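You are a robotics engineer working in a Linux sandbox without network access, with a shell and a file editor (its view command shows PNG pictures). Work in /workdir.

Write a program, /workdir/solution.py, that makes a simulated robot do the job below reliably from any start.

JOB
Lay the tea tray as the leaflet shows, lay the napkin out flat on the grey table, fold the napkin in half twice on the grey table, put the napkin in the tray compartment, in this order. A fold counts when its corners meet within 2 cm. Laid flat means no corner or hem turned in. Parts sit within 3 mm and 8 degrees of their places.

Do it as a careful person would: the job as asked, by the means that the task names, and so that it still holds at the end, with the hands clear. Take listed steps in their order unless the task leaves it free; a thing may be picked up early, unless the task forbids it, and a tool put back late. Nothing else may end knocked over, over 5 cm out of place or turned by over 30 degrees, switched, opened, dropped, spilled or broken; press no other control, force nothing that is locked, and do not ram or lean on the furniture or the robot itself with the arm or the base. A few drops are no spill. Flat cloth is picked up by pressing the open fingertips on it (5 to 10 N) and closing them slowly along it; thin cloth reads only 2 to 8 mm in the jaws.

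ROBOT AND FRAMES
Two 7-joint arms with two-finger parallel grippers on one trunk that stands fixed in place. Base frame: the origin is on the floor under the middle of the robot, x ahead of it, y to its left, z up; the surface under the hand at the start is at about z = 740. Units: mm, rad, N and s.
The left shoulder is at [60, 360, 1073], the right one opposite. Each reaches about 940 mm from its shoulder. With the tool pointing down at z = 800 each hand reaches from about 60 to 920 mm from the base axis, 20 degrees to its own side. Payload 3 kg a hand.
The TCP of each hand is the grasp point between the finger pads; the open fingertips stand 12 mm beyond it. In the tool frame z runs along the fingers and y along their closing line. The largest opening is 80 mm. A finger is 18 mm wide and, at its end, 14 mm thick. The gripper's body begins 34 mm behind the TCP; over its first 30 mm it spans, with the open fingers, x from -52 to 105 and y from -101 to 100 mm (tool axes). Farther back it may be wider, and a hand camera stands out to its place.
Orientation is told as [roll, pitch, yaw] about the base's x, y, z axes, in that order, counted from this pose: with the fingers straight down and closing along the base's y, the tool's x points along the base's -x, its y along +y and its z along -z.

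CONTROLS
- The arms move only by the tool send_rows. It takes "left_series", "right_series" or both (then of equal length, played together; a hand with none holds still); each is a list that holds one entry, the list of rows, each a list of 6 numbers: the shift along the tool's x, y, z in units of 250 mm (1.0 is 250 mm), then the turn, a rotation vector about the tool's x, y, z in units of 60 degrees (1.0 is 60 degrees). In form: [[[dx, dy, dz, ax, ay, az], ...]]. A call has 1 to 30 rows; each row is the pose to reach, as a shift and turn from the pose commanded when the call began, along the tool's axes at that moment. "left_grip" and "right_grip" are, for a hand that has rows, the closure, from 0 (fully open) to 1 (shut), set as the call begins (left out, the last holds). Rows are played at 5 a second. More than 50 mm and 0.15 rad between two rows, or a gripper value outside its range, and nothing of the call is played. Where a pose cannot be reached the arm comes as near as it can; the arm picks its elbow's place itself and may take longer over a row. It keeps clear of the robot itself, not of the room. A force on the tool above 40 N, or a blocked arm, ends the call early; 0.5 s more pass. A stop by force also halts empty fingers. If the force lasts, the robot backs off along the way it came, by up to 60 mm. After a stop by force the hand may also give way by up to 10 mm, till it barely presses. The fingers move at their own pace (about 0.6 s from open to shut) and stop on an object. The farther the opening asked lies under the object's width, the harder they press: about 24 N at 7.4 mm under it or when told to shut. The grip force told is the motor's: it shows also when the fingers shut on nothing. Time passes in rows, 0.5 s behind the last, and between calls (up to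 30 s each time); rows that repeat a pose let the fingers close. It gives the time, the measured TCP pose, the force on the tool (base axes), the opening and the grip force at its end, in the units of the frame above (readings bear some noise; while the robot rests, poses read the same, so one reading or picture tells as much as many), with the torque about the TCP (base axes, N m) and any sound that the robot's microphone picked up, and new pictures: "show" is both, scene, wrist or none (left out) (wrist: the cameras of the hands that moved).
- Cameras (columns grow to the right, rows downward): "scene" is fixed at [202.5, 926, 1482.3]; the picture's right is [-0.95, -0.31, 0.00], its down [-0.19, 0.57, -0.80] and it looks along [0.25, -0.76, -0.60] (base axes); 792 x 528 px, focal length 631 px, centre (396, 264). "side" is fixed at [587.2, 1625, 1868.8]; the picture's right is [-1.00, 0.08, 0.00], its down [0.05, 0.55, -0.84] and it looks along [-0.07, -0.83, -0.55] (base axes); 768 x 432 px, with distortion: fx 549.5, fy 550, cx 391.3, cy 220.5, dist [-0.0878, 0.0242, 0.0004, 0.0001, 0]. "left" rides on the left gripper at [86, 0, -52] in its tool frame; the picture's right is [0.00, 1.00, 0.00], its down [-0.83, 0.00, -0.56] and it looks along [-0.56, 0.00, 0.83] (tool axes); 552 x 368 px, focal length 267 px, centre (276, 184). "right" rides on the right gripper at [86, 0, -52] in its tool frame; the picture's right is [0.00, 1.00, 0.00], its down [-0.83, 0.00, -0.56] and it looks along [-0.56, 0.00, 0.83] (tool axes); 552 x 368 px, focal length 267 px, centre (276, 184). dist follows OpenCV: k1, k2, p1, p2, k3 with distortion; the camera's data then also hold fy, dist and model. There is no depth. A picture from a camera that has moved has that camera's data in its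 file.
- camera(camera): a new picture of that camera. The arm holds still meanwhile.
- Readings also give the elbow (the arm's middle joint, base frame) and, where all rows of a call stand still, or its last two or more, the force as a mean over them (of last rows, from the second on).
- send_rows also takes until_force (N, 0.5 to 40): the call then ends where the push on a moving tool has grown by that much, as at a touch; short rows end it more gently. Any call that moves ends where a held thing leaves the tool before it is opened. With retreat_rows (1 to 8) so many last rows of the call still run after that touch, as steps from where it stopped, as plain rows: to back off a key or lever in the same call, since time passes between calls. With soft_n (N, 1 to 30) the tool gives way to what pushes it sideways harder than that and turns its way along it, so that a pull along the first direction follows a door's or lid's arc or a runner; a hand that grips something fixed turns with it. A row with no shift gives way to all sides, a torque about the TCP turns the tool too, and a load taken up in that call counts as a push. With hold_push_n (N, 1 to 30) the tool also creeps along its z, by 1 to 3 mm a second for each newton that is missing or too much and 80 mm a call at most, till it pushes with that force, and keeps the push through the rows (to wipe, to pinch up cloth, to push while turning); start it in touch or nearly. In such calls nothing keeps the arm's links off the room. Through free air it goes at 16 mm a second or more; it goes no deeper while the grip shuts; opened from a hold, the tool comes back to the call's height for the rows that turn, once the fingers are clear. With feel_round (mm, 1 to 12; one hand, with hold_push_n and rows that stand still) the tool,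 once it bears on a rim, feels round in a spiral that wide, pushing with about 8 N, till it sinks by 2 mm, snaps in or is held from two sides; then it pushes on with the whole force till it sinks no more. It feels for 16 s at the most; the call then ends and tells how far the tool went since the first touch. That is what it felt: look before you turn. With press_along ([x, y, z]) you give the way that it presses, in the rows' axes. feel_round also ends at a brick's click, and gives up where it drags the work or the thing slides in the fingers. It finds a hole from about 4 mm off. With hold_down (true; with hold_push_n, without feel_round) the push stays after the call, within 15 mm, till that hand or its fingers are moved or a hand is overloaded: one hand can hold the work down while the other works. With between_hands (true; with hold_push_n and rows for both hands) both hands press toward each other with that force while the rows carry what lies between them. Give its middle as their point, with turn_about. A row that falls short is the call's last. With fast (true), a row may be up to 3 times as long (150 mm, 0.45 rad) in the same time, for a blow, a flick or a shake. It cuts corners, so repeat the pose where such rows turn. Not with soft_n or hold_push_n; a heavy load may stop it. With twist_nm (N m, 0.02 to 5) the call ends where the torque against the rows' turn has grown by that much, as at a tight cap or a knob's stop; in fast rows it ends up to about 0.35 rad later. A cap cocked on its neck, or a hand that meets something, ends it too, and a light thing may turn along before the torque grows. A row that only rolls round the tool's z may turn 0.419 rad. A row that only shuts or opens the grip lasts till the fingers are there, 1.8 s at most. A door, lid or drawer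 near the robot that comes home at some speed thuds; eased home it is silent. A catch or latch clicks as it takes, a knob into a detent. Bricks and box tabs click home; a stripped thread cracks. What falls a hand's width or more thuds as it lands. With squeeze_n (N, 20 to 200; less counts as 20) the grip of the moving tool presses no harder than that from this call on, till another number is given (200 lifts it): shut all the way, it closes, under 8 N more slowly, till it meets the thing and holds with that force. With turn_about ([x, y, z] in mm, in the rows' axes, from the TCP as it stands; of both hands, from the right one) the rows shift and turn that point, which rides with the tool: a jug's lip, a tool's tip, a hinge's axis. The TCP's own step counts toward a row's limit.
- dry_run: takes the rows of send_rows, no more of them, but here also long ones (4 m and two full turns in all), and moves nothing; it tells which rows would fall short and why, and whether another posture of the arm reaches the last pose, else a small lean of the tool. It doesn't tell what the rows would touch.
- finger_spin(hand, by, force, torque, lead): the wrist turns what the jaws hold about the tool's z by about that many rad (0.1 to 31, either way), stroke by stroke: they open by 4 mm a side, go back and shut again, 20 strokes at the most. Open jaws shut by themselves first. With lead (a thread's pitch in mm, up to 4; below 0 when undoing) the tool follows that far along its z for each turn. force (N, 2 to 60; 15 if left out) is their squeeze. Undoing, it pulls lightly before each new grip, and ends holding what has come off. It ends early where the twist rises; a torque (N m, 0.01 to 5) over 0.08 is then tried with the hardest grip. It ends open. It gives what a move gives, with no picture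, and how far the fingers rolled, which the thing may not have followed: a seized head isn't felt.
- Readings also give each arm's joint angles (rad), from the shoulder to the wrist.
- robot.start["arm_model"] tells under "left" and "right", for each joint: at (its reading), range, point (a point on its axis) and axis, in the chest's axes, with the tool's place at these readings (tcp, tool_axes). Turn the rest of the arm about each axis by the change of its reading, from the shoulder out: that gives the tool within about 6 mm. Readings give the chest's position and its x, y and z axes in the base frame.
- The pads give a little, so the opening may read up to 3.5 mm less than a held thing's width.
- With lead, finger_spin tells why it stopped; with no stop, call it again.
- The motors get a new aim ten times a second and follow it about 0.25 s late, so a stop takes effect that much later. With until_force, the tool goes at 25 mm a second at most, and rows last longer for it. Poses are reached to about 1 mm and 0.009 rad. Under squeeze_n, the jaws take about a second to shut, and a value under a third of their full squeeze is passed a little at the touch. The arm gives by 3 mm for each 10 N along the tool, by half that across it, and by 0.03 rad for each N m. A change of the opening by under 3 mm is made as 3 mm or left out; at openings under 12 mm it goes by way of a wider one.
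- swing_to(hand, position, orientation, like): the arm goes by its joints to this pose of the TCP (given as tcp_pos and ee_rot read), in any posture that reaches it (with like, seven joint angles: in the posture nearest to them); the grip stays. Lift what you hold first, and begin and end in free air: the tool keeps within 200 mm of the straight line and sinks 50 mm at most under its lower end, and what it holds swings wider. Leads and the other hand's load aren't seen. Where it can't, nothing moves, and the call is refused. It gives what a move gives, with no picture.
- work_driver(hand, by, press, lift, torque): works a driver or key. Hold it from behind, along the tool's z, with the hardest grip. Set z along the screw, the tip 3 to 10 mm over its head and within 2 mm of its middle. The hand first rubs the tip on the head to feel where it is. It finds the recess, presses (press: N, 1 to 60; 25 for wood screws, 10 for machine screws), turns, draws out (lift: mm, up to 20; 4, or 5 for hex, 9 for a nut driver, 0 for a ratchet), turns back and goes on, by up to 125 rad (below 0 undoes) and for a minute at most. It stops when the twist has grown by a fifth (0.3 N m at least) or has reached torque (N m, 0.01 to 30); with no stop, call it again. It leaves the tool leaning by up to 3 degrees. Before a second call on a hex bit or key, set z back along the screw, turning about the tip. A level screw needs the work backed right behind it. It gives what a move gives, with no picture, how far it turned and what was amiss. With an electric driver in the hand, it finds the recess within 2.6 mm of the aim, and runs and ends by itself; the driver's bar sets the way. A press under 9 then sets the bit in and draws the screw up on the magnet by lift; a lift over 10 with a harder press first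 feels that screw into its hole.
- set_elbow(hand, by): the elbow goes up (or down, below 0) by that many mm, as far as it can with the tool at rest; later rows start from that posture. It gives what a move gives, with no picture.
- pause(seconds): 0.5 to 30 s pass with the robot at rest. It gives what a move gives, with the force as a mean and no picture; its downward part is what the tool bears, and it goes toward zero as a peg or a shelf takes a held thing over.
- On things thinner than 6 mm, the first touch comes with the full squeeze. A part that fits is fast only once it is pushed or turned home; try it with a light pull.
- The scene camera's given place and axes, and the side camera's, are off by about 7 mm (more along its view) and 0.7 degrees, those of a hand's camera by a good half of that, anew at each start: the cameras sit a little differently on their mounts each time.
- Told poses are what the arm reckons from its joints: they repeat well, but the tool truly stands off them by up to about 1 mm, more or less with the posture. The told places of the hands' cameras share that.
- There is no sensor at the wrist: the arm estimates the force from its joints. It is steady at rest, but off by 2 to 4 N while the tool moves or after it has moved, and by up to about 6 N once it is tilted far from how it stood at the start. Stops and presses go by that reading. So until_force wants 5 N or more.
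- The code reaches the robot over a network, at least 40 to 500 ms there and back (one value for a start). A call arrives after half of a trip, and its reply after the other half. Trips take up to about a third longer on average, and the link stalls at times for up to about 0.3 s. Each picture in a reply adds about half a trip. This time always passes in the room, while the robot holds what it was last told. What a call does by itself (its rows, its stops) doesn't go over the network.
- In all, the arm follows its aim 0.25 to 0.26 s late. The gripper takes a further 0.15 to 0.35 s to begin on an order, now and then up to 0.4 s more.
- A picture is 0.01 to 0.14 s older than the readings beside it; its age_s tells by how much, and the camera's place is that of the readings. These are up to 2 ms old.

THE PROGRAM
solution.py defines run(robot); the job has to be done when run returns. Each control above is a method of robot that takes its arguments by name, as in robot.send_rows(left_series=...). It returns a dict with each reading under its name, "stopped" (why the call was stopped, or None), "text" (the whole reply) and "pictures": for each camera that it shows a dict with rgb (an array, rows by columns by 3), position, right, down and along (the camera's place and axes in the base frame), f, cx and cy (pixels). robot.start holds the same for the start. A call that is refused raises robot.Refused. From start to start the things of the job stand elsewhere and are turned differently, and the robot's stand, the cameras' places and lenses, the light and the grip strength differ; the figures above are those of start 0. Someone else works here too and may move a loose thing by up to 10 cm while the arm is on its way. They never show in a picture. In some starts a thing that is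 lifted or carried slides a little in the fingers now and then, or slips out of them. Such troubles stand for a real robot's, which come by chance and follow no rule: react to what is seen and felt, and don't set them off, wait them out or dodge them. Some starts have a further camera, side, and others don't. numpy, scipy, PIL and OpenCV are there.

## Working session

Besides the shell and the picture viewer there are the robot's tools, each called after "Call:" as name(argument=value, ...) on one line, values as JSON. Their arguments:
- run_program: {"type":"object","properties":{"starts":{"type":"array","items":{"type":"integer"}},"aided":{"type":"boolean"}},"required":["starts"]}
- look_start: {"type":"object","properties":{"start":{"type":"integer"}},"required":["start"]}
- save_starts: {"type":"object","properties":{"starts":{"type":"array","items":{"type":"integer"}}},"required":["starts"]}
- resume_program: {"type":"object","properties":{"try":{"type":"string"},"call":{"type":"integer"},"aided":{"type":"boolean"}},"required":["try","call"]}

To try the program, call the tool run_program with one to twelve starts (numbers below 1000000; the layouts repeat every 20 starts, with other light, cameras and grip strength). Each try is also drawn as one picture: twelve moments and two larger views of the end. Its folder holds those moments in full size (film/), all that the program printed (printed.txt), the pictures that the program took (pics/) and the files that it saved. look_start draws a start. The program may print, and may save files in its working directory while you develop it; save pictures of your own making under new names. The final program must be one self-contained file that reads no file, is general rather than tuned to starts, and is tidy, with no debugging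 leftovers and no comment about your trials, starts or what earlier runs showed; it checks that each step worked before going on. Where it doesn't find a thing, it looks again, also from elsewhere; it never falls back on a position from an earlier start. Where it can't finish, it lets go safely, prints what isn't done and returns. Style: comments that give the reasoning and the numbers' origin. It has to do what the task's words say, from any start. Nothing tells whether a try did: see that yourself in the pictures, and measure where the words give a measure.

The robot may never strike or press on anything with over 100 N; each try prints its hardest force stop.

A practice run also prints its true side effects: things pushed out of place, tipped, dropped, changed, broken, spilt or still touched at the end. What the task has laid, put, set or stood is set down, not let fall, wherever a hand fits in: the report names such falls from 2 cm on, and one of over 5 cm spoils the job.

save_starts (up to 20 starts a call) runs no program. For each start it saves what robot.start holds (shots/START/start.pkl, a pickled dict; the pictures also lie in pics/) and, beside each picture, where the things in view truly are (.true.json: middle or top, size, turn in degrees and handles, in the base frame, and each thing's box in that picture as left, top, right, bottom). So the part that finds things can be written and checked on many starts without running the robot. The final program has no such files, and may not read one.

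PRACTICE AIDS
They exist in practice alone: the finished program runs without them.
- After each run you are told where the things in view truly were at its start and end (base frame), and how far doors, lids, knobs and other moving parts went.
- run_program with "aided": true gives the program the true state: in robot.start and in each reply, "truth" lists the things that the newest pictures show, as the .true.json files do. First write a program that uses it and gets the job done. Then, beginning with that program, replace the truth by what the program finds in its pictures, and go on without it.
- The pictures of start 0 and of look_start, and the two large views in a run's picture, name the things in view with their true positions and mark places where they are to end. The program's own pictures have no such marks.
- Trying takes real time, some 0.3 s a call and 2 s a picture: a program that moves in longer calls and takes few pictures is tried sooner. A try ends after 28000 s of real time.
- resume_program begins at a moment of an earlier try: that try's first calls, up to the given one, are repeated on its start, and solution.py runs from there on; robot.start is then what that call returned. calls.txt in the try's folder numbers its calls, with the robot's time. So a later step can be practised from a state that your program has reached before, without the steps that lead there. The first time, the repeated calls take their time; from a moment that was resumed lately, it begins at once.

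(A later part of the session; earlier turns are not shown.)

View /workdir/v/a.jpg

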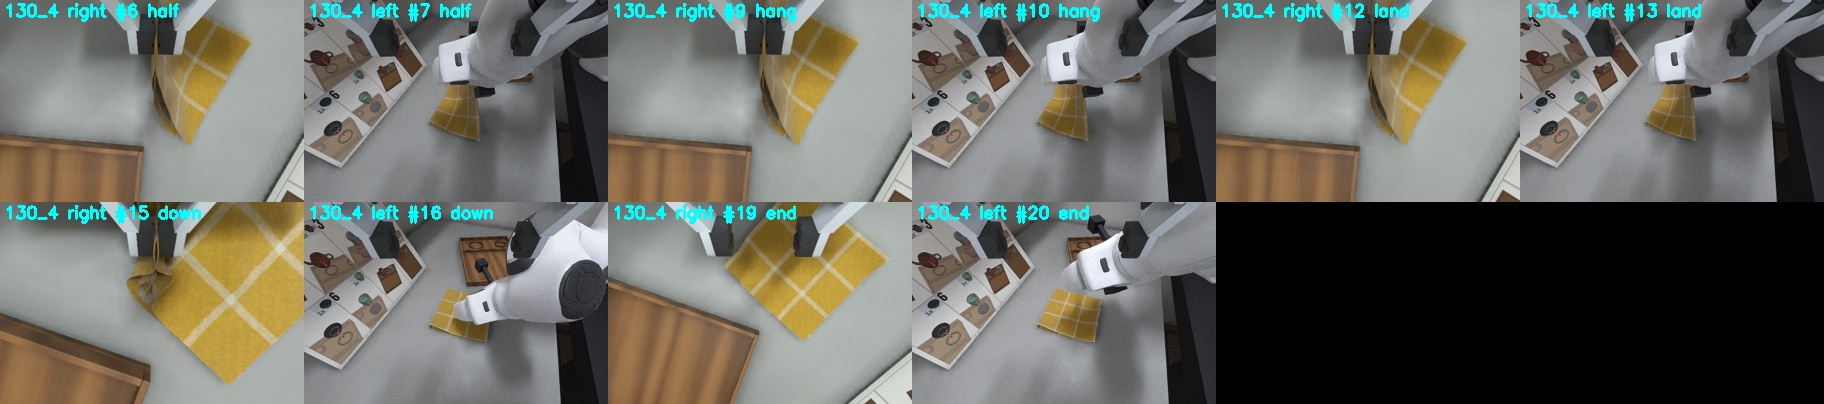

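```bash
cd /workdir; wc -l src/*.py; cat src/cloth.py
```

```text
   509 src/cloth.py
   118 src/cloth_eye.py
   213 src/core.py
    84 src/dev.py
    21 src/job.py
   281 src/parts.py
   280 src/room.py
   328 src/see.py
   241 src/things.py
    23 src/x0.py
    84 src/x1.py
    27 src/xl.py
  2209 total


# ---------------------------------------------------------------- handling the napkin

# What a hand is to do on the table: touch `spot` with one of `yaws`, then go through `offsets`, turned by `twists`.
Task = namedtuple("Task", "spot yaws offsets twists")
PINCH_OPENING = 43.0
GATHERS, GRIP_AT = ((43, 29), (54, 22)), 11
ANY_YAW = np.radians(np.arange(0, 360, 30))
SKEW = 8.0  # the most that the diagonals may differ: folded, the corners miss each other by half of that
# Hanging cloth is laid down through these points (ahead, height). They keep the hand 135 mm, half the
# napkin less what is in the fingers, from where the hem lands, so that the cloth is always drawn and never pushed.
LANDING = {1: [(-140, 165), (-80, 105), (40, 55), (70, 15)], 2: [(-190, 170), (-85, 105), (20, 50), (45, 15)]}
STOWING = [(-135, 270), (-135, 165), (-65, 118), (20, 45), (40, 15)]
RELAYING = [(-195, 280), (-100, 200), (60, 55), (100, 40), (85, 20), (75, 8)]
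SWEEP, TAKE = {1: 52, 2: 40}, (50, 11)
PUSH, FIRM = 8.0, 15.0  # the task gives 5 to 10 N; to draw a fold evenly, each of the two fingertips needs that much
PRESS_FROM = 345.0  # nearer to its shoulder than this an arm is so stiff that a pressing hand bounces


def touching(spot, yaw, lean):
    """The tool's pose at which the fingertips just touch cloth on the table at `spot`."""
    R = attitude(yaw, lean)
    return drawn_back(Pose(at(spot, TABLE + 1.6 + 9 * abs(R[2, 0])), R), TIP)


def hovering(hand, point, yaw, lean):
    """The same raised by the point's z; the higher it is, the more the hand may lean to stay within reach."""
    outward = unit((point - SHOULDER[hand])[:2])
    poses = [shifted(touching(point, yaw, lean + more * outward), point[2] * UP)
             for more in (0, -0.15, 0.15, -0.3, 0.3, -0.45) if abs(more) <= abs(point[2]) / 300]
    return next((pose for pose in poses if comfort(hand, pose) > 0.15), poses[0])


def fingertips(pose):
    return drawn_back(pose, -TIP).p[:2]


def stroke(spot, shift, yaws=ANY_YAW, twist=0.0, height=0.0):
    return Task(spot, yaws, at(np.linspace(0 * shift, shift, 4), height), np.linspace(0, twist, 4))


def facing(way):
    """The two yaws at which the fingers close across `way`."""
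    return bearing(way) + vec(0, np.pi)


def hoist(spots, lead, twist, goal, landing, rise=165):
    """Tasks that lift cloth held at `spots`, turn it by `twist` on the way to `goal`, and lay it down there.

    lead: the way, before that turn, in which the hands go as they lay it down.
    """
    middle, way = spots.mean(0), heading(bearing(lead) + twist)
    down = [goal - at(middle, TABLE) + at(ahead * way, height) for ahead, height in landing]
    offsets = vec(0 * UP, 30 * UP, *np.linspace(rise * UP, down[0], 4), *down[1:])
    turns = twist * np.clip((np.arange(len(offsets)) - 2) / 3, 0, 1)
    return [Task(spot, facing(across(lead)), offsets + [(turn(angle * UP) - np.eye(3)) @ at(spot - middle, 0) for angle in turns], turns)
            for spot in spots]


def swept(landing, length):
    """The landing, then a stroke in which the rear fingers lay the standing crease over and draw the upper half along."""
    return landing + [(landing[-1][0] + share * length, height) for share, height in ((0.6, 11), (0.85, 4), (1, -1))]


class Cloth:
    def __init__(self, room):
        self.room = room
        self.place = self.board_home = None
        self.crease = None  # where the left and the right hand left the second fold

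    def choose_place(self, with_board=True):
        """Chooses a clear square for the napkin, not too near either shoulder nor too far, and gives the room round it."""
        room, middles = self.room, self.room.chart.points[::2, ::2].reshape(-1, 2)
        hems = middles[:, None] + np.vstack([np.linspace(*ends, 22) for _, _, ends in sides(vec(1, 1) * NAPKIN / 2)])[:, :2]
        things = [(room.tray, TRAY_HALF), (room.leaflet, LEAFLET_HALF)] + with_board * [(room.board, BOARD_HALF)]
        margin = np.min([outside(*thing, hems) for thing in things] + [-outside(room.table, TABLE_HALF, hems)], (0, 2))
        reach = norm(hems[:, :, None] - vec(*SHOULDER.values())[:, :2])
        best = np.argmax(np.minimum(margin, 25) + 0.1 * np.minimum(margin, 50) - 0.02 * reach.max((1, 2))
                         + 0.2 * np.minimum(reach.min((1, 2)), PRESS_FROM) - np.maximum(reach.max((1, 2)), 1000))
        self.place = middles[best]
        dbg("PLACE", self.place, margin[best])
        return margin[best]

    def look(self):
        """The napkin from four places: what stands up hides something else from each."""
        room, views = self.room, []
        for x in (self.place[0] - 180, min(self.place[0] + 50, 560)):
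            ahead = self.place[0] + 40 - x  # aimed beyond the middle, which puts the fingers beyond the far hem
            poses = {hand: eye_pose(at(self.place + vec(40, 175 * SIDE[hand]), TABLE), np.hypot(ahead, 370), tilt=np.arctan2(ahead, 370))
                     for hand in HANDS}
            room.move({hand: [pose, pose] for hand, pose in poses.items()}) if views else self.go(poses, 80)
            views += [room.look(hand) for hand in HANDS]
        sheet = Sheet(views, self.place)
        dbg(seen(sheet))
        return sheet

    def go(self, goals, opening):
        """Both hands through free air, in the order that keeps the arms farthest apart; one may have to step aside first."""
        room = self.room
        goals = {hand: goals.get(hand, LOOKOUT[hand]) for hand in HANDS}

        def crowding(legs):
            poses, total = {hand: room.pose(hand) for hand in HANDS}, 0
            for hand, goal in legs:
                for poses[hand] in between(hand, poses[hand], goal, (0.2, 0.4, 0.6, 0.8)):
                    total += 10 + max(100 - arm_gap(poses, 80), 0) ** 2
                poses[hand] = goal
            return total

        plans = [[*aside, (hand, goals[hand]), (other, goals[other])]
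                 for hand, other in OTHER.items() for aside in ([], [(other, LOOKOUT[other])])]
        for hand, goal in min(plans, key=crowding):
            room.go(hand, goal, opening=opening)

    def postures(self, hand, task, opening, lean, obstacles):
        """The ways in which a hand can do a task, each with its merit: upright and at ease is best."""
        if any(norm(task.spot + offset[:2] - SHOULDER[hand][:2]) < PRESS_FROM for offset in task.offsets if offset[2] == 0):
            return
        pitches = vec(0, 0.13, -0.13, 0.28, -0.28, -0.36, 0.5)  # farther back, the camera meets the table
        for yaw, pitch in itertools.product(task.yaws, pitches[abs(pitches) <= lean]):
            path = [hovering(hand, at(task.spot, 0) + offset, angle, pitch * heading(angle))
                    for offset, angle in zip(task.offsets, yaw + task.twists)]
            ease = min(comfort(hand, pose) for pose in path + [shifted(path[k], 137 * UP) for k in (0, -1)])
            if ease > 0 and (room := min(clearance(pose, opening, obstacles) for pose in path)) > 6:
                yield min(ease, 0.7) + min(room, 20) / 20 - 4 * pitch ** 2 - 0.05 * yaw_and_lean(hand, path[1])[2], path

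    def stance(self, tasks, opening, leans=(0.5, 0.5), mind_board=True):
        """For one or two tasks, the hands that do them and their paths; None if the arms cannot.

        leans: how far the left and the right hand may lean.
        """
        plans, obstacles = [], self.room.obstacles("napkin")
        if mind_board:
            obstacles = np.vstack([obstacles, apply(self.room.board, at(grid(BOARD_HALF, 8), BOARD_TOP))])
        for hands in itertools.permutations(HANDS, len(tasks)):
            options = [list(self.postures(hand, task, opening, leans[HANDS.index(hand)], obstacles)) for hand, task in zip(hands, tasks)]
            if len(tasks) == 1:
                plans += [(merit, {hands[0]: path}) for merit, path in sorted(options[0], key=first)[-8:]
                          if all(arm_gap({**LOOKOUT, hands[0]: pose}, opening) > 28 for pose in path)]
            elif all(options):
                # Camera and wrist turn away from the other hand, by more and more till the arms are clear.
                aways = [at(unit(way * unit(tasks[0].spot - tasks[1].spot) + vec(0, 0.7 * SIDE[hand])), 0) for hand, way in zip(hands, (1, -1))]
                for urges in itertools.product((0.2, 1.2, 2.6, 12), repeat=2):
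                    chosen = [max(own, key=lambda option: option[0] + away @ option[1][1].R @ vec(0.2, 0, -urge))
                              for own, away, urge in zip(options, aways, urges)]
                    paths = {hand: path for hand, (_, path) in zip(hands, chosen)}
                    gap = min(arm_gap(dict(zip(hands, poses)), opening) for poses in zip(*paths.values()))
                    crossed = max(right.p[1] - left.p[1] for left, right in zip(paths[LEFT], paths[RIGHT]))
                    if gap > 28 and crossed < 170:  # farther crossed, the forearms meet
                        plans.append((sum(map(first, chosen)) + min(gap, 60) / 100, paths))
        return best_of(plans) if plans else None

    def approach(self, paths, opening):
        """To 4 mm above the start of the paths; the fingers get a second to set themselves."""
        self.go({hand: shifted(path[0], 85 * UP) for hand, path in paths.items()}, None)
        if not self.room.move({hand: [shifted(path[0], z * UP) for z in (85, 85, 85, 25, 4)] for hand, path in paths.items()}, opening=opening):
            raise Failed("the hands do not get down to the napkin")

    def press(self, paths, push):
        room = self.room
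        room.move({hand: shifted(path[0], -2 * UP) for hand, path in paths.items()}, step=2)
        if max(room.force(hand)[2] for hand in paths) > 25:  # 2 mm into the table make 6 N
            raise Failed("something is in the way of the hand")
        for _ in range(3):
            room.rest(paths, 3, hold_push_n=push)
            if all(room.force(hand)[2] > push - 2.5 for hand in paths):
                break

    def pinch(self, paths, opening, push=PUSH):
        self.approach(paths, opening)
        self.press(paths, push)
        self.room.rest(paths, 2, opening=0, hold_push_n=push)

    def pinch_double(self, paths):
        """Takes up two plies, one within the other. Shut at one go, the fingers would crumple the lower ply or lose it."""
        room = self.room
        self.approach(paths, PINCH_OPENING)
        for wide, narrow in GATHERS:  # the first stroke creases both plies, the second raises the crease
            room.rest(paths, 3, opening=wide)
            self.press(paths, FIRM)
            room.rest(paths, 2, opening=narrow, hold_push_n=FIRM)
            room.move({hand: [shifted(room.pose(hand), z * UP) for z in (2, 4, 6, 9, 14)] for hand in paths})
        room.move({hand: [shifted(path[0], GRIP_AT * UP)] * 2 for hand, path in paths.items()})
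        room.rest(paths, 4, opening=0)

    def rise(self):
        """Slowly off the cloth, so that the arm does not spring aside as it is relieved."""
        room = self.room
        if low := {hand: room.pose(hand) for hand in HANDS if room.pose(hand).p[2] < TABLE + 80}:
            room.move({hand: [shifted(pose, z * UP) for z in (1, 2, 3, 4, 6, 15, 45, 90)] for hand, pose in low.items()})

    def attempt(self, action, *arguments):
        """An action whose outcome the next look will tell."""
        try:
            action(*arguments)
        except Failed as failure:
            dbg("FAILED", failure)
            pass
        self.rise()

    # ------------------------------------------------------------ making room

    def clear_tray(self):
        """Draws the heap aside if part of it lies on the tray, in the way of the tea set."""
        tray = self.room.tray
        self.choose_place(with_board=False)
        for _ in range(4):
            sheet = self.look()
            gaps = outside(tray, TRAY_HALF, sheet.outline)
            dbg("CLEAR", gaps.min())
            spots = sheet.chart.points[(sheet.depth > 12) & (outside(tray, TRAY_HALF, sheet.chart.points) > 40)]
            if gaps.min() > 0 or not len(spots):
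                return
            spot = spots[norm(spots - sheet.outline[gaps.argmin()]).argmin()]
            if paths := self.stance([stroke(spot, (45 - gaps.min()) * unit(self.place - tray.p[:2]))], 0):
                self.attempt(self.drag, paths, 0)

    def make_room(self):
        """Pushes the emptied board aside if the napkin, with a finger's width round it, has no room otherwise."""
        if self.choose_place() < 20:
            self.choose_place(with_board=False)
            board = self.board_home = self.room.board
            way = board.R[:, 1] * np.sign(board.R[:2, 1] @ (board.p[:2] - self.place))
            square = self.place + grid(vec(1, 1) * NAPKIN / 2, 10)[:, :2]
            self.push_board(board.p + way * next(
                (by for by in range(10, 140, 5) if outside(shifted(board, by * way), BOARD_HALF, square).min() > 30), 140))

    def push_board(self, goal):
        """By the middle of a long side, with the fingers far apart so that it does not turn."""
        room, board = self.room, self.room.board
        way = board.R[:2, 1] * np.sign(board.R[:, 1] @ (goal - board.p))
        start, end = (point[:2] - (BOARD_HALF[1] + 9 + gap) * way for point, gap in ((board.p, 10), (goal, 0)))
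        if paths := self.stance([stroke(start, end - start, facing(way), height=1)], 80, mind_board=False):
            [(hand, path)] = paths.items()
            self.approach(paths, 80)
            room.move({hand: [path[0], path[-1]]}, step=5, until_force=15)
            expected = shifted(board, at(way * ((fingertips(room.pose(hand)) - start) @ way - 10), 0))
            room.shift([hand], at(-5 * way, 0))
            self.rise()
            room.board = fit(room.look_round(hand, expected.p, 270), expected, board_edges, LEVEL, (9, 6, 3))
            dbg("BOARD", goal, expected.p, off("board", room.board))

    def return_board(self):
        for _ in range(3):
            if not self.board_home or norm(self.room.board.p - self.board_home.p) < 15:
                return
            self.push_board(self.board_home.p)
        if norm(self.room.board.p - self.board_home.p) > 45:  # the task allows 50
            raise Failed("the board is not back in its place")

    # ------------------------------------------------------------ laying it flat

    def slide(self, goals, step):
        """Slides the cloth under the fingertips, which grip it far better than the table does."""
        room = self.room
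        room.move({hand: Pose(at(goal.p, room.pose(hand).p[2]), goal.R) for hand, goal in goals.items()}, step, hold_push_n=6)

    def drag(self, paths, opening):
< truncated lines 274-279 >
...ns it."""
        [path] = paths.values()
        self.drag(paths, opening)
        self.room.rest(paths, 4, hold_push_n=6)
        self.slide({hand: shifted(path[-1], vec(40, 0, 0)) for hand in paths}, 6)
        # Pushed any farther the cloth would crumple, so it is towed the rest of the way by its far part.
        way = (path[0].p - path[-1].p)[:2] - vec(40, 0)
        if tow := self.stance([stroke(fingertips(path[-1]) + vec(40 + 190, 0), way, facing(way))], opening):
            self.rise()
            self.drag(tow, opening)

    def skim(self, paths, opening):
        """Strokes outward just above the cloth, which catches only what stands up from it."""
        self.approach(paths, opening)
        self.room.move({hand: [path[0], path[0], path[-1]] for hand, path in paths.items()}, step=6)

    def tweak(self, paths, opening):
        """Pinches up a ridge across a fold, which makes a small flap spring out, and spreads the ridge again."""
        self.pinch(paths, opening)
        self.room.move({hand: [shifted(path[0], z * UP) for z in (25, 25, 4, 1, -1)] for hand, path in paths.items()}, step=10)
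        self.room.rest(paths, 3, opening=opening)

    def lay_anew(self, paths, opening):
        """Lifts the whole napkin, so that wide flaps drop open, and lays it down again."""
        self.pinch(paths, opening)
        self.carry(paths, opening)
        self.smooth({hand: shifted(path[-1], -RELAYING[-1][1] * UP) for hand, path in paths.items()}, opening)

    def fresh_starts(self, sheet, flaws, gain):
        """Ways to lay it anew, held by a good side and turned so that the flaws come to the table's edge: see spread()."""
        worse = np.sign(sum(flaw.spot[1] - sheet.middle[1] for flaw in flaws if flaw.hem > 7))
        for (side, twist), a, b in itertools.product(((0, -1.5), (2, 1.5), (1, -1.1), (1, 1.1), (3, 0)), (10, 60), (10, 60)):
            start, end = sheet.handles[side], sheet.handles[side - 3]
            along, length = unit(end.tip - start.tip), norm(end.tip - start.tip)
            line = sheet.within(start.tip + 55 * across(along) + np.arange(length)[:, None] * along)
            if len(line) > a + b + 130:
                yield (gain * (2 + worse * twist + start.sure + end.sure) / 5 - (a + b) / 1000, self.lay_anew, (side, twist),
                       hoist(line[[a, -b]], -across(along), twist, at(self.place - vec(20, 0), TABLE), RELAYING, 100), PINCH_OPENING)

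    def pulls(self, sheet):
        """Ways to pull one or two corners toward their places: see spread()."""
        tips, inward, sure = map(np.array, zip(*sheet.handles))
        wanted = self.place + DIAGONALS * NAPKIN / 2 - tips
        # A corner is pulled outward, to within 50 degrees: dragged more sideways, it goes under the rest.
        outward = bearing(tips - sheet.middle)
        ways = heading(outward + np.clip(wrap(bearing(wanted) - outward), -0.9, 0.9))
        buried = sure * np.maximum(165 - norm(tips - sheet.middle), 0)  # close to the heap, it would be covered next
        steps = ways * np.clip(np.sum(wanted * ways, 1), buried, 100)[:, None]
        for which in [*itertools.combinations(range(4), 1), *itertools.combinations(range(4), 2)]:
            which = list(which)
            for share in (1, 0.5):
                shifts, gain = np.zeros((4, 2)), 0
                shifts[which] = share * steps[which]
                if len(which) == 2:
                    (a, b), (new_a, new_b) = tips[which], (tips + shifts)[which]
                    now, then, along = norm(b - a), norm(new_b - new_a), unit(new_b - new_a)
                    # Less cloth lies between corners that are only folds, and a taut diagonal draws up a ridge.
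                    doubt = np.sum(1 - sure[which])
                    full = NAPKIN * 2 ** 0.5 - 10 - 35 * doubt if which[1] - which[0] == 2 else NAPKIN + 6 - 20 * doubt
                    span = min(max(then, now + 30), now + 150, max(full, now))
                    slack = abs(span - then) / 2
                    slide = np.clip((wanted - shifts)[which].mean(0) @ along, -slack, slack)
                    shifts[which] += along * (slide + vec(-0.5, 0.5) * (span - then))[:, None]
                    gain = span - now
                gain += 0.3 * np.sum(norm(wanted) - norm(wanted - shifts)) + 5 * share * buried[which].sum()
                new = tips + shifts
                twists = wrap(bearing(unit(np.roll(new, 1, 0) - new) + unit(np.roll(new, -1, 0) - new)) - bearing(inward))
                twists = np.clip(twists, -norm(shifts) / 70, norm(shifts) / 70)
                yield gain, self.drag, tuple(which), [stroke(sheet.foothold(tips[k]), shifts[k], twist=twists[k]) for k in which], 0

    def remedies(self, sheet, flaws):
        """Ways to mend the worst flaw of each corner and side: see spread().

        Pictures hardly tell a pleat from a flap on top or one beneath, so the remedies for all three take turns.
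        """
        table = self.room.table
        if abs(sheet.skew) > SKEW:
            ends = sheet.tips[int(sheet.skew > 0)::2]
            for inset in (20, 60, 100):
                yield min(abs(sheet.skew), 20) - inset / 100, self.drag, "square", [
                    stroke(sheet.foothold(end - inset * way), way * min(abs(sheet.skew) / 4 + 3, 14))
                    for end, way in zip(ends, unit(ends - ends[::-1]))], 0
        for part in range(8):
            own = [flaw for flaw in flaws if round(bearing(flaw.spot - sheet.middle) / (np.pi / 4)) % 8 == part]
            if not own:
                continue
            most = max(flaw.width for flaw in own)
            # Where a pleat is deepest it may cover the hem, and the finger would pin it; then its shallower end has to do.
            for share, depth in ((1, 12), (0.65, 3), (0.35, 3)) if most > 5 else ():
                _, width, spot, outward = min(own, key=lambda flaw: abs(flaw.width - share * most))
                ends = spot, spot - (NAPKIN - width) * outward
                yield 10 * share + most / 2, self.drag, ("pleat", abs(outward).argmax(), share), [
                    stroke(sheet.foothold(end, depth), way * outward * np.clip(width / 2 + 5, 5, 25)) for end, way in zip(ends, (1, -1))], 0
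            hem, _, spot, outward = max(own, key=first)
            if hem <= 7:
                continue
            yield 15 + hem / 2, self.skim, part, [stroke(sheet.foothold(spot - 40 * outward), 70 * outward, facing(outward), height=3)], 0
            way = unit(spot - sheet.middle)
            yield 8 + hem / 2, self.tweak, part, [stroke(sheet.foothold(spot, 28), 0 * way, facing(way))], PINCH_OPENING
            if way[0] < -0.55:
                grip = vec(spot[0] + 65, 0.3 * spot[1] + 0.7 * sheet.middle[1])
                to_edge = local(table, at(grip, TABLE))[0] + TABLE_HALF[0]
                yield 25 + hem / 2, self.scrape, part, [stroke(grip, vec(15 - to_edge, 0), facing(vec(1, 0)))], 80

    def spread(self):
        """Does the most promising thing, looks again, and so on till the napkin lies flat in its place.

        A choice is: its gain (about the mm of cloth it may win), its action, what it is aimed at, its tasks and the opening.
        """
        tried, best, stalled = Counter(), 0, 0
        for _ in range(45):
            sheet = self.look()
            flaws = list(sheet.flaws())
            dbg("FLAWS", [(int(f.hem), int(f.width), *f.spot.astype(int).tolist()) for f in sorted(flaws, key=lambda f: -max(f[:2]))[:12:4]], len(flaws))
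            astray = norm(self.place + DIAGONALS * NAPKIN / 2 - sheet.tips).max()
            dbg("STATE skew", sheet.skew, "astray", astray)
            if not flaws and sheet.spread > 0.98 and astray < 30 and abs(sheet.skew) < SKEW + 3 * tried[self.drag, "square"]:
                return sheet
            better = sheet.spread > best + 0.015
            best, stalled = (sheet.spread, 0) if better else (best, stalled + bool(flaws))
            choices = [*self.pulls(sheet), *self.fresh_starts(sheet, flaws, 12 * stalled), *(self.remedies(sheet, flaws) if sheet.spread > 0.8 else [])]
            # What has been tried yields to the other choices for a while, and for longer if it has not helped.
            tried = Counter({key: count * (0.6 if key[0] == self.drag and better else 0.9) for key, count in tried.items()})
            for gain, action, aim, tasks, opening in sorted(choices, key=lambda choice: -choice[0] * 0.35 ** tried[choice[1:3]]):
                if paths := self.stance(tasks, opening):
                    break
                dbg("  nostance", action.__name__, aim, gain)
            else:
                break
            dbg("DO", action.__name__, aim, gain, list(paths), [(t.spot.round().tolist(), t.offsets[-1, :2].round().tolist()) for t in tasks])
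            tried[action, aim] += 1.4
            if action == self.lay_anew:
                tried, best = Counter(), 0
            self.attempt(action, paths, opening)
        raise Failed("the napkin does not lie flat")

    # ------------------------------------------------------------ folding

    def carry(self, paths, opening):
        """Takes the pinched cloth along the paths; if a hand has missed it, puts it back as it was."""
        room = self.room
        room.move({hand: path[1] for hand, path in paths.items()}, step=15)
        if min(room.width(hand) for hand in paths) < 0.8:
            self.smooth({hand: path[0] for hand, path in paths.items()}, opening)
            raise Failed("the fingers have missed the napkin")
        dbg(pic(room, max(paths), 'lift'))
        room.move({hand: path[2] for hand, path in paths.items()}, step=20)
        dbg(pic(room, max(paths), 'hang'))
        if not room.move({hand: path[3:] for hand, path in paths.items()}, step=20):
            room.move({hand: path[-1] for hand, path in paths.items()}, step=20, until_force=10)

    def smooth(self, poses, opening):
        """Undoes a pinch: the fingers press the cloth down and spread it as they open."""
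        self.room.move({hand: [shifted(pose, z * UP) for z in (8, 6, 4, 2, 0)] for hand, pose in poses.items()}, step=15)
        self.room.rest(poses, 4, hold_push_n=FIRM)
        self.room.rest(poses, 6, opening=opening, hold_push_n=FIRM)

    def lay_over(self, paths):
        """Lays hanging halves down along paths that end in the stroke of swept()."""
        room = self.room
        self.carry({hand: path[:-3] for hand, path in paths.items()}, PINCH_OPENING)
        dbg(setattr(SPY, 'lead', unit((paths[max(paths)][-1].p - paths[max(paths)][-3].p)[:2])))
        dbg(pic(room, max(paths), 'down'))
        room.rest(paths, 2, opening=30)
        room.move({hand: path[-3:] + path[-1:] for hand, path in paths.items()}, step=5)

    def first_fold(self, sheet):
        """Lifts the cloth by the ends of the fold, so that its halves hang together, and lays it down trailing.

        The hands work close together only side by side, so for the second fold the cloth is turned as it hangs.
        """
        line = sheet.within(sheet.mirror_line(2))
        lead, insets = across(line[1] - line[0]), (0, 35, 70)
        # Beside the tea set or under its shoulder a hand has to move in from the hem.
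        for a, b, twist, back in itertools.product(insets, insets, (-1.1, -0.9), (40, 15, 60)):
            # A little nearer than its place, or its far end would meet the leaflet, but not under the left shoulder.
            goal = vec(max(self.place[0] - 20, 455), self.place[1] - back, TABLE)
            if paths := self.stance(hoist(line[[a, -1 - b]], lead, twist, goal, swept(LANDING[1], SWEEP[1])), PINCH_OPENING):
                break
        else:
            raise Failed("the hands cannot get at the fold")
        dbg("FOLD 1 lean", [round(norm(yaw_and_lean(h, paths[h][0])[1]), 2) for h in HANDS], twist, a, b, back)
        self.pinch(paths, PINCH_OPENING, FIRM)
        dbg(shut(self.room, paths, line[0], lead))
        self.lay_over(paths)

    def second_fold(self, sheet):
        """As the first, but the crease is left standing, as a handle."""
        room, edges = self.room, np.roll(sheet.tips, -1, 0) - sheet.tips
        line = sheet.within(sheet.mirror_line(np.argmax(edges[:, 0] * norm(edges))))
        lead = across(line[1] - line[0])
        for upright, aside, back in itertools.product((0, 0.28), (50, 0), (20, 50)):
            goal = vec(max(self.place[0] - back, 440), self.place[1] - np.clip(self.place[1], -aside, aside), TABLE)
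            tasks = hoist(line[[0, -1]] + 1.5 * lead, lead, wrap(bearing(-room.leaflet.R[:, 0]) - bearing(lead)), goal, LANDING[2])
            if paths := self.stance(tasks, GATHERS[-1][0], (0.5, upright)):
                break
        else:
            raise Failed("the hands cannot get at the fold")
        dbg("FOLD 2 lean", [round(norm(yaw_and_lean(h, paths[h][0])[1]), 2) for h in HANDS], back, "len", len(line))
        self.pinch_double(paths)
        dbg(shut(self.room, paths, line[0], lead))
        self.carry(paths, GATHERS[-1][0])
        self.crease = vec(*(fingertips(paths[hand][-1]) for hand in HANDS))
        dbg(setattr(SPY, 'lead', across(unit(self.crease[0] - self.crease[1]))))
        dbg(pic(room, RIGHT, 'down'))
        room.rest(paths, 3, opening=60)
        dbg(pic(room, RIGHT, 'open'))

    def take_crease(self, paths, height):
        room = self.room
        self.go({hand: shifted(path[0], 85 * UP) for hand, path in paths.items()}, 80)
        room.move({hand: [shifted(path[0], z * UP) for z in (85, 85, 30, height, height)] for hand, path in paths.items()}, step=20, opening=TAKE[0])
        dbg(pic(room, max(paths), 'round'))
        room.rest(paths, 4, opening=0)
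        dbg(pic(room, max(paths), 'take'))

    def stow(self, sheet):
        room, lead = self.room, across(unit(self.crease[0] - self.crease[1]))
        for twist in sorted(wrap(bearing(room.tray.R[:, 0]) + vec(0, np.pi) - bearing(lead)), key=abs):
            if paths := self.stance(hoist(self.crease.mean(0)[None], lead, twist, apply(room.tray, COMPARTMENT), swept(STOWING, 26), STOWING[0][1]), 30):
                break
        else:
            raise Failed("the hand cannot get from the napkin to the compartment")
        dbg("STOW", twist, list(paths))
        self.take_crease(paths, TAKE[1])
        self.lay_over(paths)

    def fold_twice(self):
        sheet = self.spread()
        for number in (1, 2):
            for _ in range(3):
                self.attempt(self.first_fold if number == 1 else self.second_fold, sheet)
                sheet = self.look()
                if sheet.spread < 1.3 * 0.5 ** number:
                    break
        return sheet

    def put_away(self, sheet):
        room = self.room
        room.overview()
        self.attempt(self.stow, sheet)
        self.go({}, 80)
        middle = apply(room.tray, COMPARTMENT)
        sheet = Sheet(room.look_round(RIGHT, middle, 250), middle[:2], middle[2])
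        dbg(seen(sheet, 2))
```

```bash
cd /workdir; cat src/job.py; cat src/dev.py; cat build.sh; cat /tmp/common.py; cat /tmp/e3.py
```

```text
def run(robot):
    room = Room(robot)
    tea_set, cloth = TeaSet(room), Cloth(room)
    try:
        room.survey()
        room.overview()
        cloth.clear_tray()
        tea_set.lay()
        dbg("STAGE laid", SPY.n)
        cloth.make_room()
        cloth.put_away(cloth.fold_twice())
        cloth.return_board()
        room.overview()
        for part in (LID, CUP):
            tea_set.check(part)
        cloth.go({}, 80)
    except Failed as failure:
        dbg("GIVEUP", failure)
        print("Not done:", failure)

# ---- dev harness
import pickle as _pk, time as _tm, traceback as _tb
np.set_printoptions(suppress=True,precision=1,linewidth=220)
_out=open('out.txt','w')
def dbg(*a):
    _out.write(' '.join(('%.3g'%x if abs(x)<100 else '%.1f'%x) if isinstance(x,(float,np.floating)) else str(x) for x in a)+'\n'); _out.flush()
class Spy:
    def __init__(s,robot):
        s._r=robot; s.Refused=robot.Refused; s.log=[]; s.n=0; s.tag=''; s.truth={}
        s.start=robot.start
        if 'left_tcp_pos' not in s.start: s.start=robot.pause(seconds=0.5); s.n+=1
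        s.state=s.start; s._t(s.start); s.t0=_tm.time(); s.tl=_tm.process_time()
    def _t(s,r):
        for t in r.get('truth') or []: s.truth[t['name']]=t
    def __getattr__(s,name):
        f=getattr(s._r,name)
        def g(**k):
            cpu=_tm.process_time()-s.tl
            try: r=f(**k)
            except s.Refused as e:
                s.n+=1; dbg('  #%d'%s.n,name,'REFUSED',str(e)[:300]); s.tl=_tm.process_time(); raise
            s.n+=1; s._t(r)
            if 'clock' in r: s.state={a:b for a,b in r.items() if a not in('pictures','truth','text')}
            txt=''
            if 'clock' in r:
                for h in HANDS:
                    if h+'_series' in k or k.get('hand')==h or name=='pause':
                        txt+=' %s%s%s w%.1f F%s'%(h[0].upper(),np.round(r[h+'_tcp_pos'],1).tolist(),np.round(r[h+'_ee_rot'],2).tolist(),r[h+'_width'],r.get(h+'_mean force',r[h+'_force']))
                txt=txt.replace(', ',',')+' t%.1f'%r['clock']
            ex={a:b for a,b in k.items() if 'series' not in a and a not in('position','orientation')}
            bad={a:b for a,b in r.items() if 'reach' in a or 'short' in a or 'sound' in a or 'heard' in a or 'micro' in a}
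            dbg('  #%d'%s.n,name,ex or '',txt,r['stopped'] or '',bad or '','rt%.0f'%(_tm.time()-s.t0),'cpu%.1f'%cpu if cpu>.5 else '')
            for c,p in (r.get('pictures') or {}).items():
                s.log.append(('#%d %s'%(s.n,s.tag),{'pictures':{c:p},'state':s.state,'truth':r.get('truth')}))
            s.tl=_tm.process_time()
            return r
        return g
    def nap(s):
        t=s.truth['napkin']; c=np.array(t['own_corners'])
        dbg('NAP',c.astype(int).tolist(),t['lies_open'],t['top_z'],norm(c-np.roll(c,-1,0)),{k:v for k,v in t.items() if k not in('name','centre','corners','own_corners','lies_open','top_z','box')} or ''); return c
_run=run
def run(robot):
    global SPY
    SPY=Spy(robot)
    try: _run(SPY)
    except Exception:
        dbg(_tb.format_exc()); print(_tb.format_exc()[-80:])
    finally: _pk.dump(SPY.log,open('log.pkl','wb'))
_NAMES={'teapot':'clay teapot','infuser':'tea infuser','lid':'teapot lid','saucer':'cup saucer','cup':'tea cup','tray':'tea tray','board':'white parts board','table':'grey table','leaflet':'leaflet'}
def off(thing,pose):
    if pose is None: return 'none'
    n=thing if isinstance(thing,str) else thing.name; t=SPY.truth.get(_NAMES[n])
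    c=pose.p if isinstance(thing,str) else apply(pose,thing.middle)
    y=np.degrees(bearing(pose.R[:,0])); tl=np.degrees(tilt_of(pose))
    if not t: return '@%s y%.0f t%.0f'%(c,y,tl)
    e=c-vec(*t.get('centre',t.get('top')))
    return '@%s err%s'%(c.round().astype(int),e[:2] if isinstance(thing,str) else e)+(' y%.1f/%.0f'%(y,t['yaw']) if n in('teapot','tray','leaflet') else '')+('' if isinstance(thing,str) else ' t%.1f/%.0f'%(tl,t['tilt']))

import os as _os
START=int(_os.getcwd().split('start')[-1]) if 'start' in _os.getcwd() else 0
VARIANT=START//20%2
_NS=[0]
def seen(s,k=4):
    for i in range(1,k+1): SPY.log[-i]=(SPY.log[-i][0].strip()+' top%d.'%_NS[0],SPY.log[-i][1])
    dbg('SEE',_NS[0],'call',SPY.n,'spread',s.spread,[(k.tip.round().astype(int).tolist(),round(float(k.sure),2)) for k in s.handles]); _NS[0]+=1
    if 'napkin' in SPY.truth:
        c=SPY.last=SPY.nap()
        if 'lead' in SPY.__dict__: dbg(rel())
    return ''
def rel():
    c=np.array(SPY.truth['napkin']['own_corners']); lead=SPY.lead; d=c[:,:2]-c[:,:2].mean(0); D=norm(c[:,None]-c)
    if D.max()>250: return 'REL1 %s %s'%tuple((vec(-lead,across(lead))@(c[a]-c[b])[:2]).round().astype(int).tolist() for a,b in(((1,0),(2,3)) if D[0,1]<D[0,3] else ((3,0),(2,1))))
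    if c[:,2].mean()>760 or SPY.truth['napkin']['top_z']>870: return 'HANG %s'%(SPY.truth['napkin']['top_z']-c[:,2]).astype(int).tolist()
    return 'REL back %s side %s max %.0f top %.0f open %s'%((-d@lead).round().astype(int).tolist(),(d@across(lead)).round().astype(int).tolist(),D.max(),SPY.truth['napkin']['top_z'],SPY.truth['napkin']['lies_open'])
def pic(room,h,tag):
    if not SPY.truth or 'lead' not in SPY.__dict__: return ''
    SPY.tag=tag; room.robot.camera(camera=h); SPY.tag=''
    return 'PIC %s w %s %s'%(tag,room.width(h),rel())
def shut(room,paths,spot,lead):
    SPY.lead=lead; [pic(room,h,'shut') for h in paths]
    d=(np.array(SPY.truth['napkin']['own_corners'])-SPY.last)[:,:2] if SPY.truth else np.zeros((4,2))
    dbg('SHUT0',((SPY.last[:,:2]-fingertips(min((room.pose(h) for h in paths),key=lambda p:norm(p.p-SPY.last.mean(0)))))@lead).round().astype(int).tolist()) if SPY.truth else 0
    return 'SHUT %s off %s w %s draw %s lat %s'%([h[0] for h in paths],[round(float((fingertips(room.pose(h))-spot)@lead),1) for h in paths],[room.width(h) for h in paths],(d@lead).round().astype(int).tolist(),(d@across(lead)).round().astype(int).tolist())
#!/bin/bash
# build.sh [jobfile] : dev build with harness
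cd /workdir; F=""; for m in core see things room parts cloth_eye cloth; do [ -f src/$m.py ] && F="$F src/$m.py"; done
cat $F ${1:-src/job.py} src/dev.py > solution.py && python3 -m py_compile solution.py && wc -l solution.py
def held_state(robot):
    room,c=setup(robot,True)
    ends=vec(*(fingertips(room.pose(h)) for h in HANDS)); lead=SPY.lead=across(unit(ends[0]-ends[1]))
    return room,c,ends,lead
def side_pic(room,tag,cam='left'):
    SPY.tag=tag; room.robot.camera(camera=cam); SPY.tag=''
def stow_paths(c,spot,lead,landing,opening):
    room=c.room
    for twist in sorted(wrap(bearing(room.tray.R[:, 0]) + vec(0, np.pi) - bearing(lead)), key=abs):
        if paths := c.stance(hoist(spot[None], lead, twist, apply(room.tray, COMPARTMENT), landing, landing[0][1]), opening):
            return paths,heading(bearing(lead)+twist)
def final(c):
    room=c.room; c.rise(); m=apply(room.tray, COMPARTMENT); room.go(RIGHT,above(RIGHT,m,200,yaw_and_lean(RIGHT,room.pose(RIGHT))[0]),opening=80); dbg(pic(room,RIGHT,'end'))
def finish_fold(room,c,lead,length=40):
    P={h:room.pose(h) for h in HANDS}
    room.rest(HANDS,2,opening=30)
    room.move({h:[shifted(P[h],at(a*length*lead,z-15)) for a,z in ((0.6,11),(0.85,4),(1,-1),(1,-1))] for h in HANDS},step=5); dbg(pic(room,RIGHT,'swept'))
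    c.rise(); dbg(pic(room,RIGHT,'folded')); SPY.last=vec(*SPY.truth['napkin']['own_corners'])
def pinch_stow(c,spot,lead,bite,opening):
    room=c.room; e=81-bite
    paths,way=stow_paths(c,spot,lead,[(-135,250),(-135,125),(-60,85),(e+10,45),(e+25,30),(e+12,16),(e,8)],opening)
    [(h,path)]=paths.items()
    c.pinch(paths,opening,FIRM); dbg(shut(room,paths,spot,SPY.lead))
    c.carry({h:path[:-2]},opening); SPY.lead=heading(bearing(SPY.lead)+bearing(way)-bearing(lead))
    room.move({h:path[-2:]},step=6); dbg(pic(room,h,'down'))
    c.smooth({h:shifted(path[-1],-8*UP)},opening); dbg(pic(room,h,'open'))
    final(c)
def knock(room,c,lead,two,ks=(0,6,12,18)):
    s=c.look(); side=across(lead); C=SPY.last[:,:2]
    hem=(C@side).min()-6; b=s.outline@side; a=s.outline@lead
    spine=a[abs(b-hem+8)<6].max(initial=a.max()-20)+2; tail=(C@lead).min()
    dbg('hem',hem,spine,tail)
    p=lambda a,b:a*lead+b*side
    paths=c.stance([stroke(p(spine+9+8,hem-8),-8*lead,facing(lead))]*two+[stroke(p(tail-9-8,hem),8*lead,facing(lead))],0,(0.5,0))
    c.approach(paths,0); *stop,push=paths
    room.move({push:shifted(paths[push][0],-3*UP)},step=1); room.rest([push],3); f=room.force(push)[2]; z=room.pose(push).p[2]; dbg('touch',z,f)
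    room.shift([push],max(f-1,0)*0.3*UP); room.rest([push],3); dbg('touch',room.pose(push).p[2],room.force(push)[2])
    for h in stop: room.move({h:paths[h][-1]},step=2)
    for k in ks:
        room.move({push:Pose(at(paths[push][-1].p[:2]+k*lead,room.pose(push).p[2]),paths[push][0].R)},step=2); dbg(pic(room,push,'push'),[pic(room,h,'stop')[:0] for h in stop])
    room.move({push:shifted(room.pose(push),at(-20*lead,2))},step=4); dbg(pic(room,push,'off'))
    c.rise(); dbg(pic(room,push,'end'))
def corners(): return vec(*SPY.truth['napkin']['own_corners'])[:,:2]
def knock1(room,c,way,inward,beyond=8,inset=4):
    C=corners(); p=lambda a,b:a*way+b*inward
    a0,a1=(C@way).min(),(C@way).max(); b=(C@inward).max()+inset
    paths=c.stance([stroke(p(a0-17,b),(a1-a0+8+beyond)*way,facing(way))],0,(0,0)); [(h,path)]=paths.items()
    c.approach(paths,0)
    room.move({h:shifted(path[0],-3*UP)},step=1); room.rest([h],3); f=room.force(h)[2]
    room.shift([h],(f-5)*0.3*UP)
    room.move({h:Pose(at(path[-1].p,room.pose(h).p[2]),path[0].R)},step=2); dbg(h,f,pic(room,h,'push'))
    room.move({h:[shifted(room.pose(h),at(-15*way,2)),shifted(room.pose(h),at(-15*way,70))]},step=8); dbg(pic(room,h,'off'))
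def run(robot):
    room,c,ends,lead=held_state(robot); side=-across(lead)
    room.rest([LEFT],3,opening=30); room.shift([LEFT],90*UP); room.go(LEFT,eye_pose(vec(520,60,800),400,yaw=-1.2,tilt=0.7),opening=80)
    P=room.pose(RIGHT); yaw=yaw_and_lean(RIGHT,P)[0]; tip=at(ends[1],TABLE); pitch=0.7
    def pose(p,yaw,pitch): return drawn_back(Pose(p,attitude(yaw,pitch*heading(yaw))),TIP)
    def both(tag): dbg(pic(room,RIGHT,tag)); side_pic(room,tag)
    diag=unit(side-lead)
    room.move({RIGHT:[pose(tip+at(10*diag,60),yaw+0.3,0.3),pose(tip+at(40*diag,130),yaw+0.6,pitch)]},step=12); both('half')
    room.move({RIGHT:pose(tip+at(90*diag,240),yaw+0.78,pitch)},step=15); both('hang')
    room.move({RIGHT:[pose(tip+at(a*diag,z),yaw+0.78,pitch) for a,z in ((230,235),(120,150),(40,70))]},step=15); both('land')
    room.move({RIGHT:[pose(tip+at(a*diag,z),yaw+0.78,pitch) for a,z in ((0,22),)]},step=15); both('down')
    room.rest([RIGHT],3,opening=40); room.shift([RIGHT],100*UP); both('end')
```

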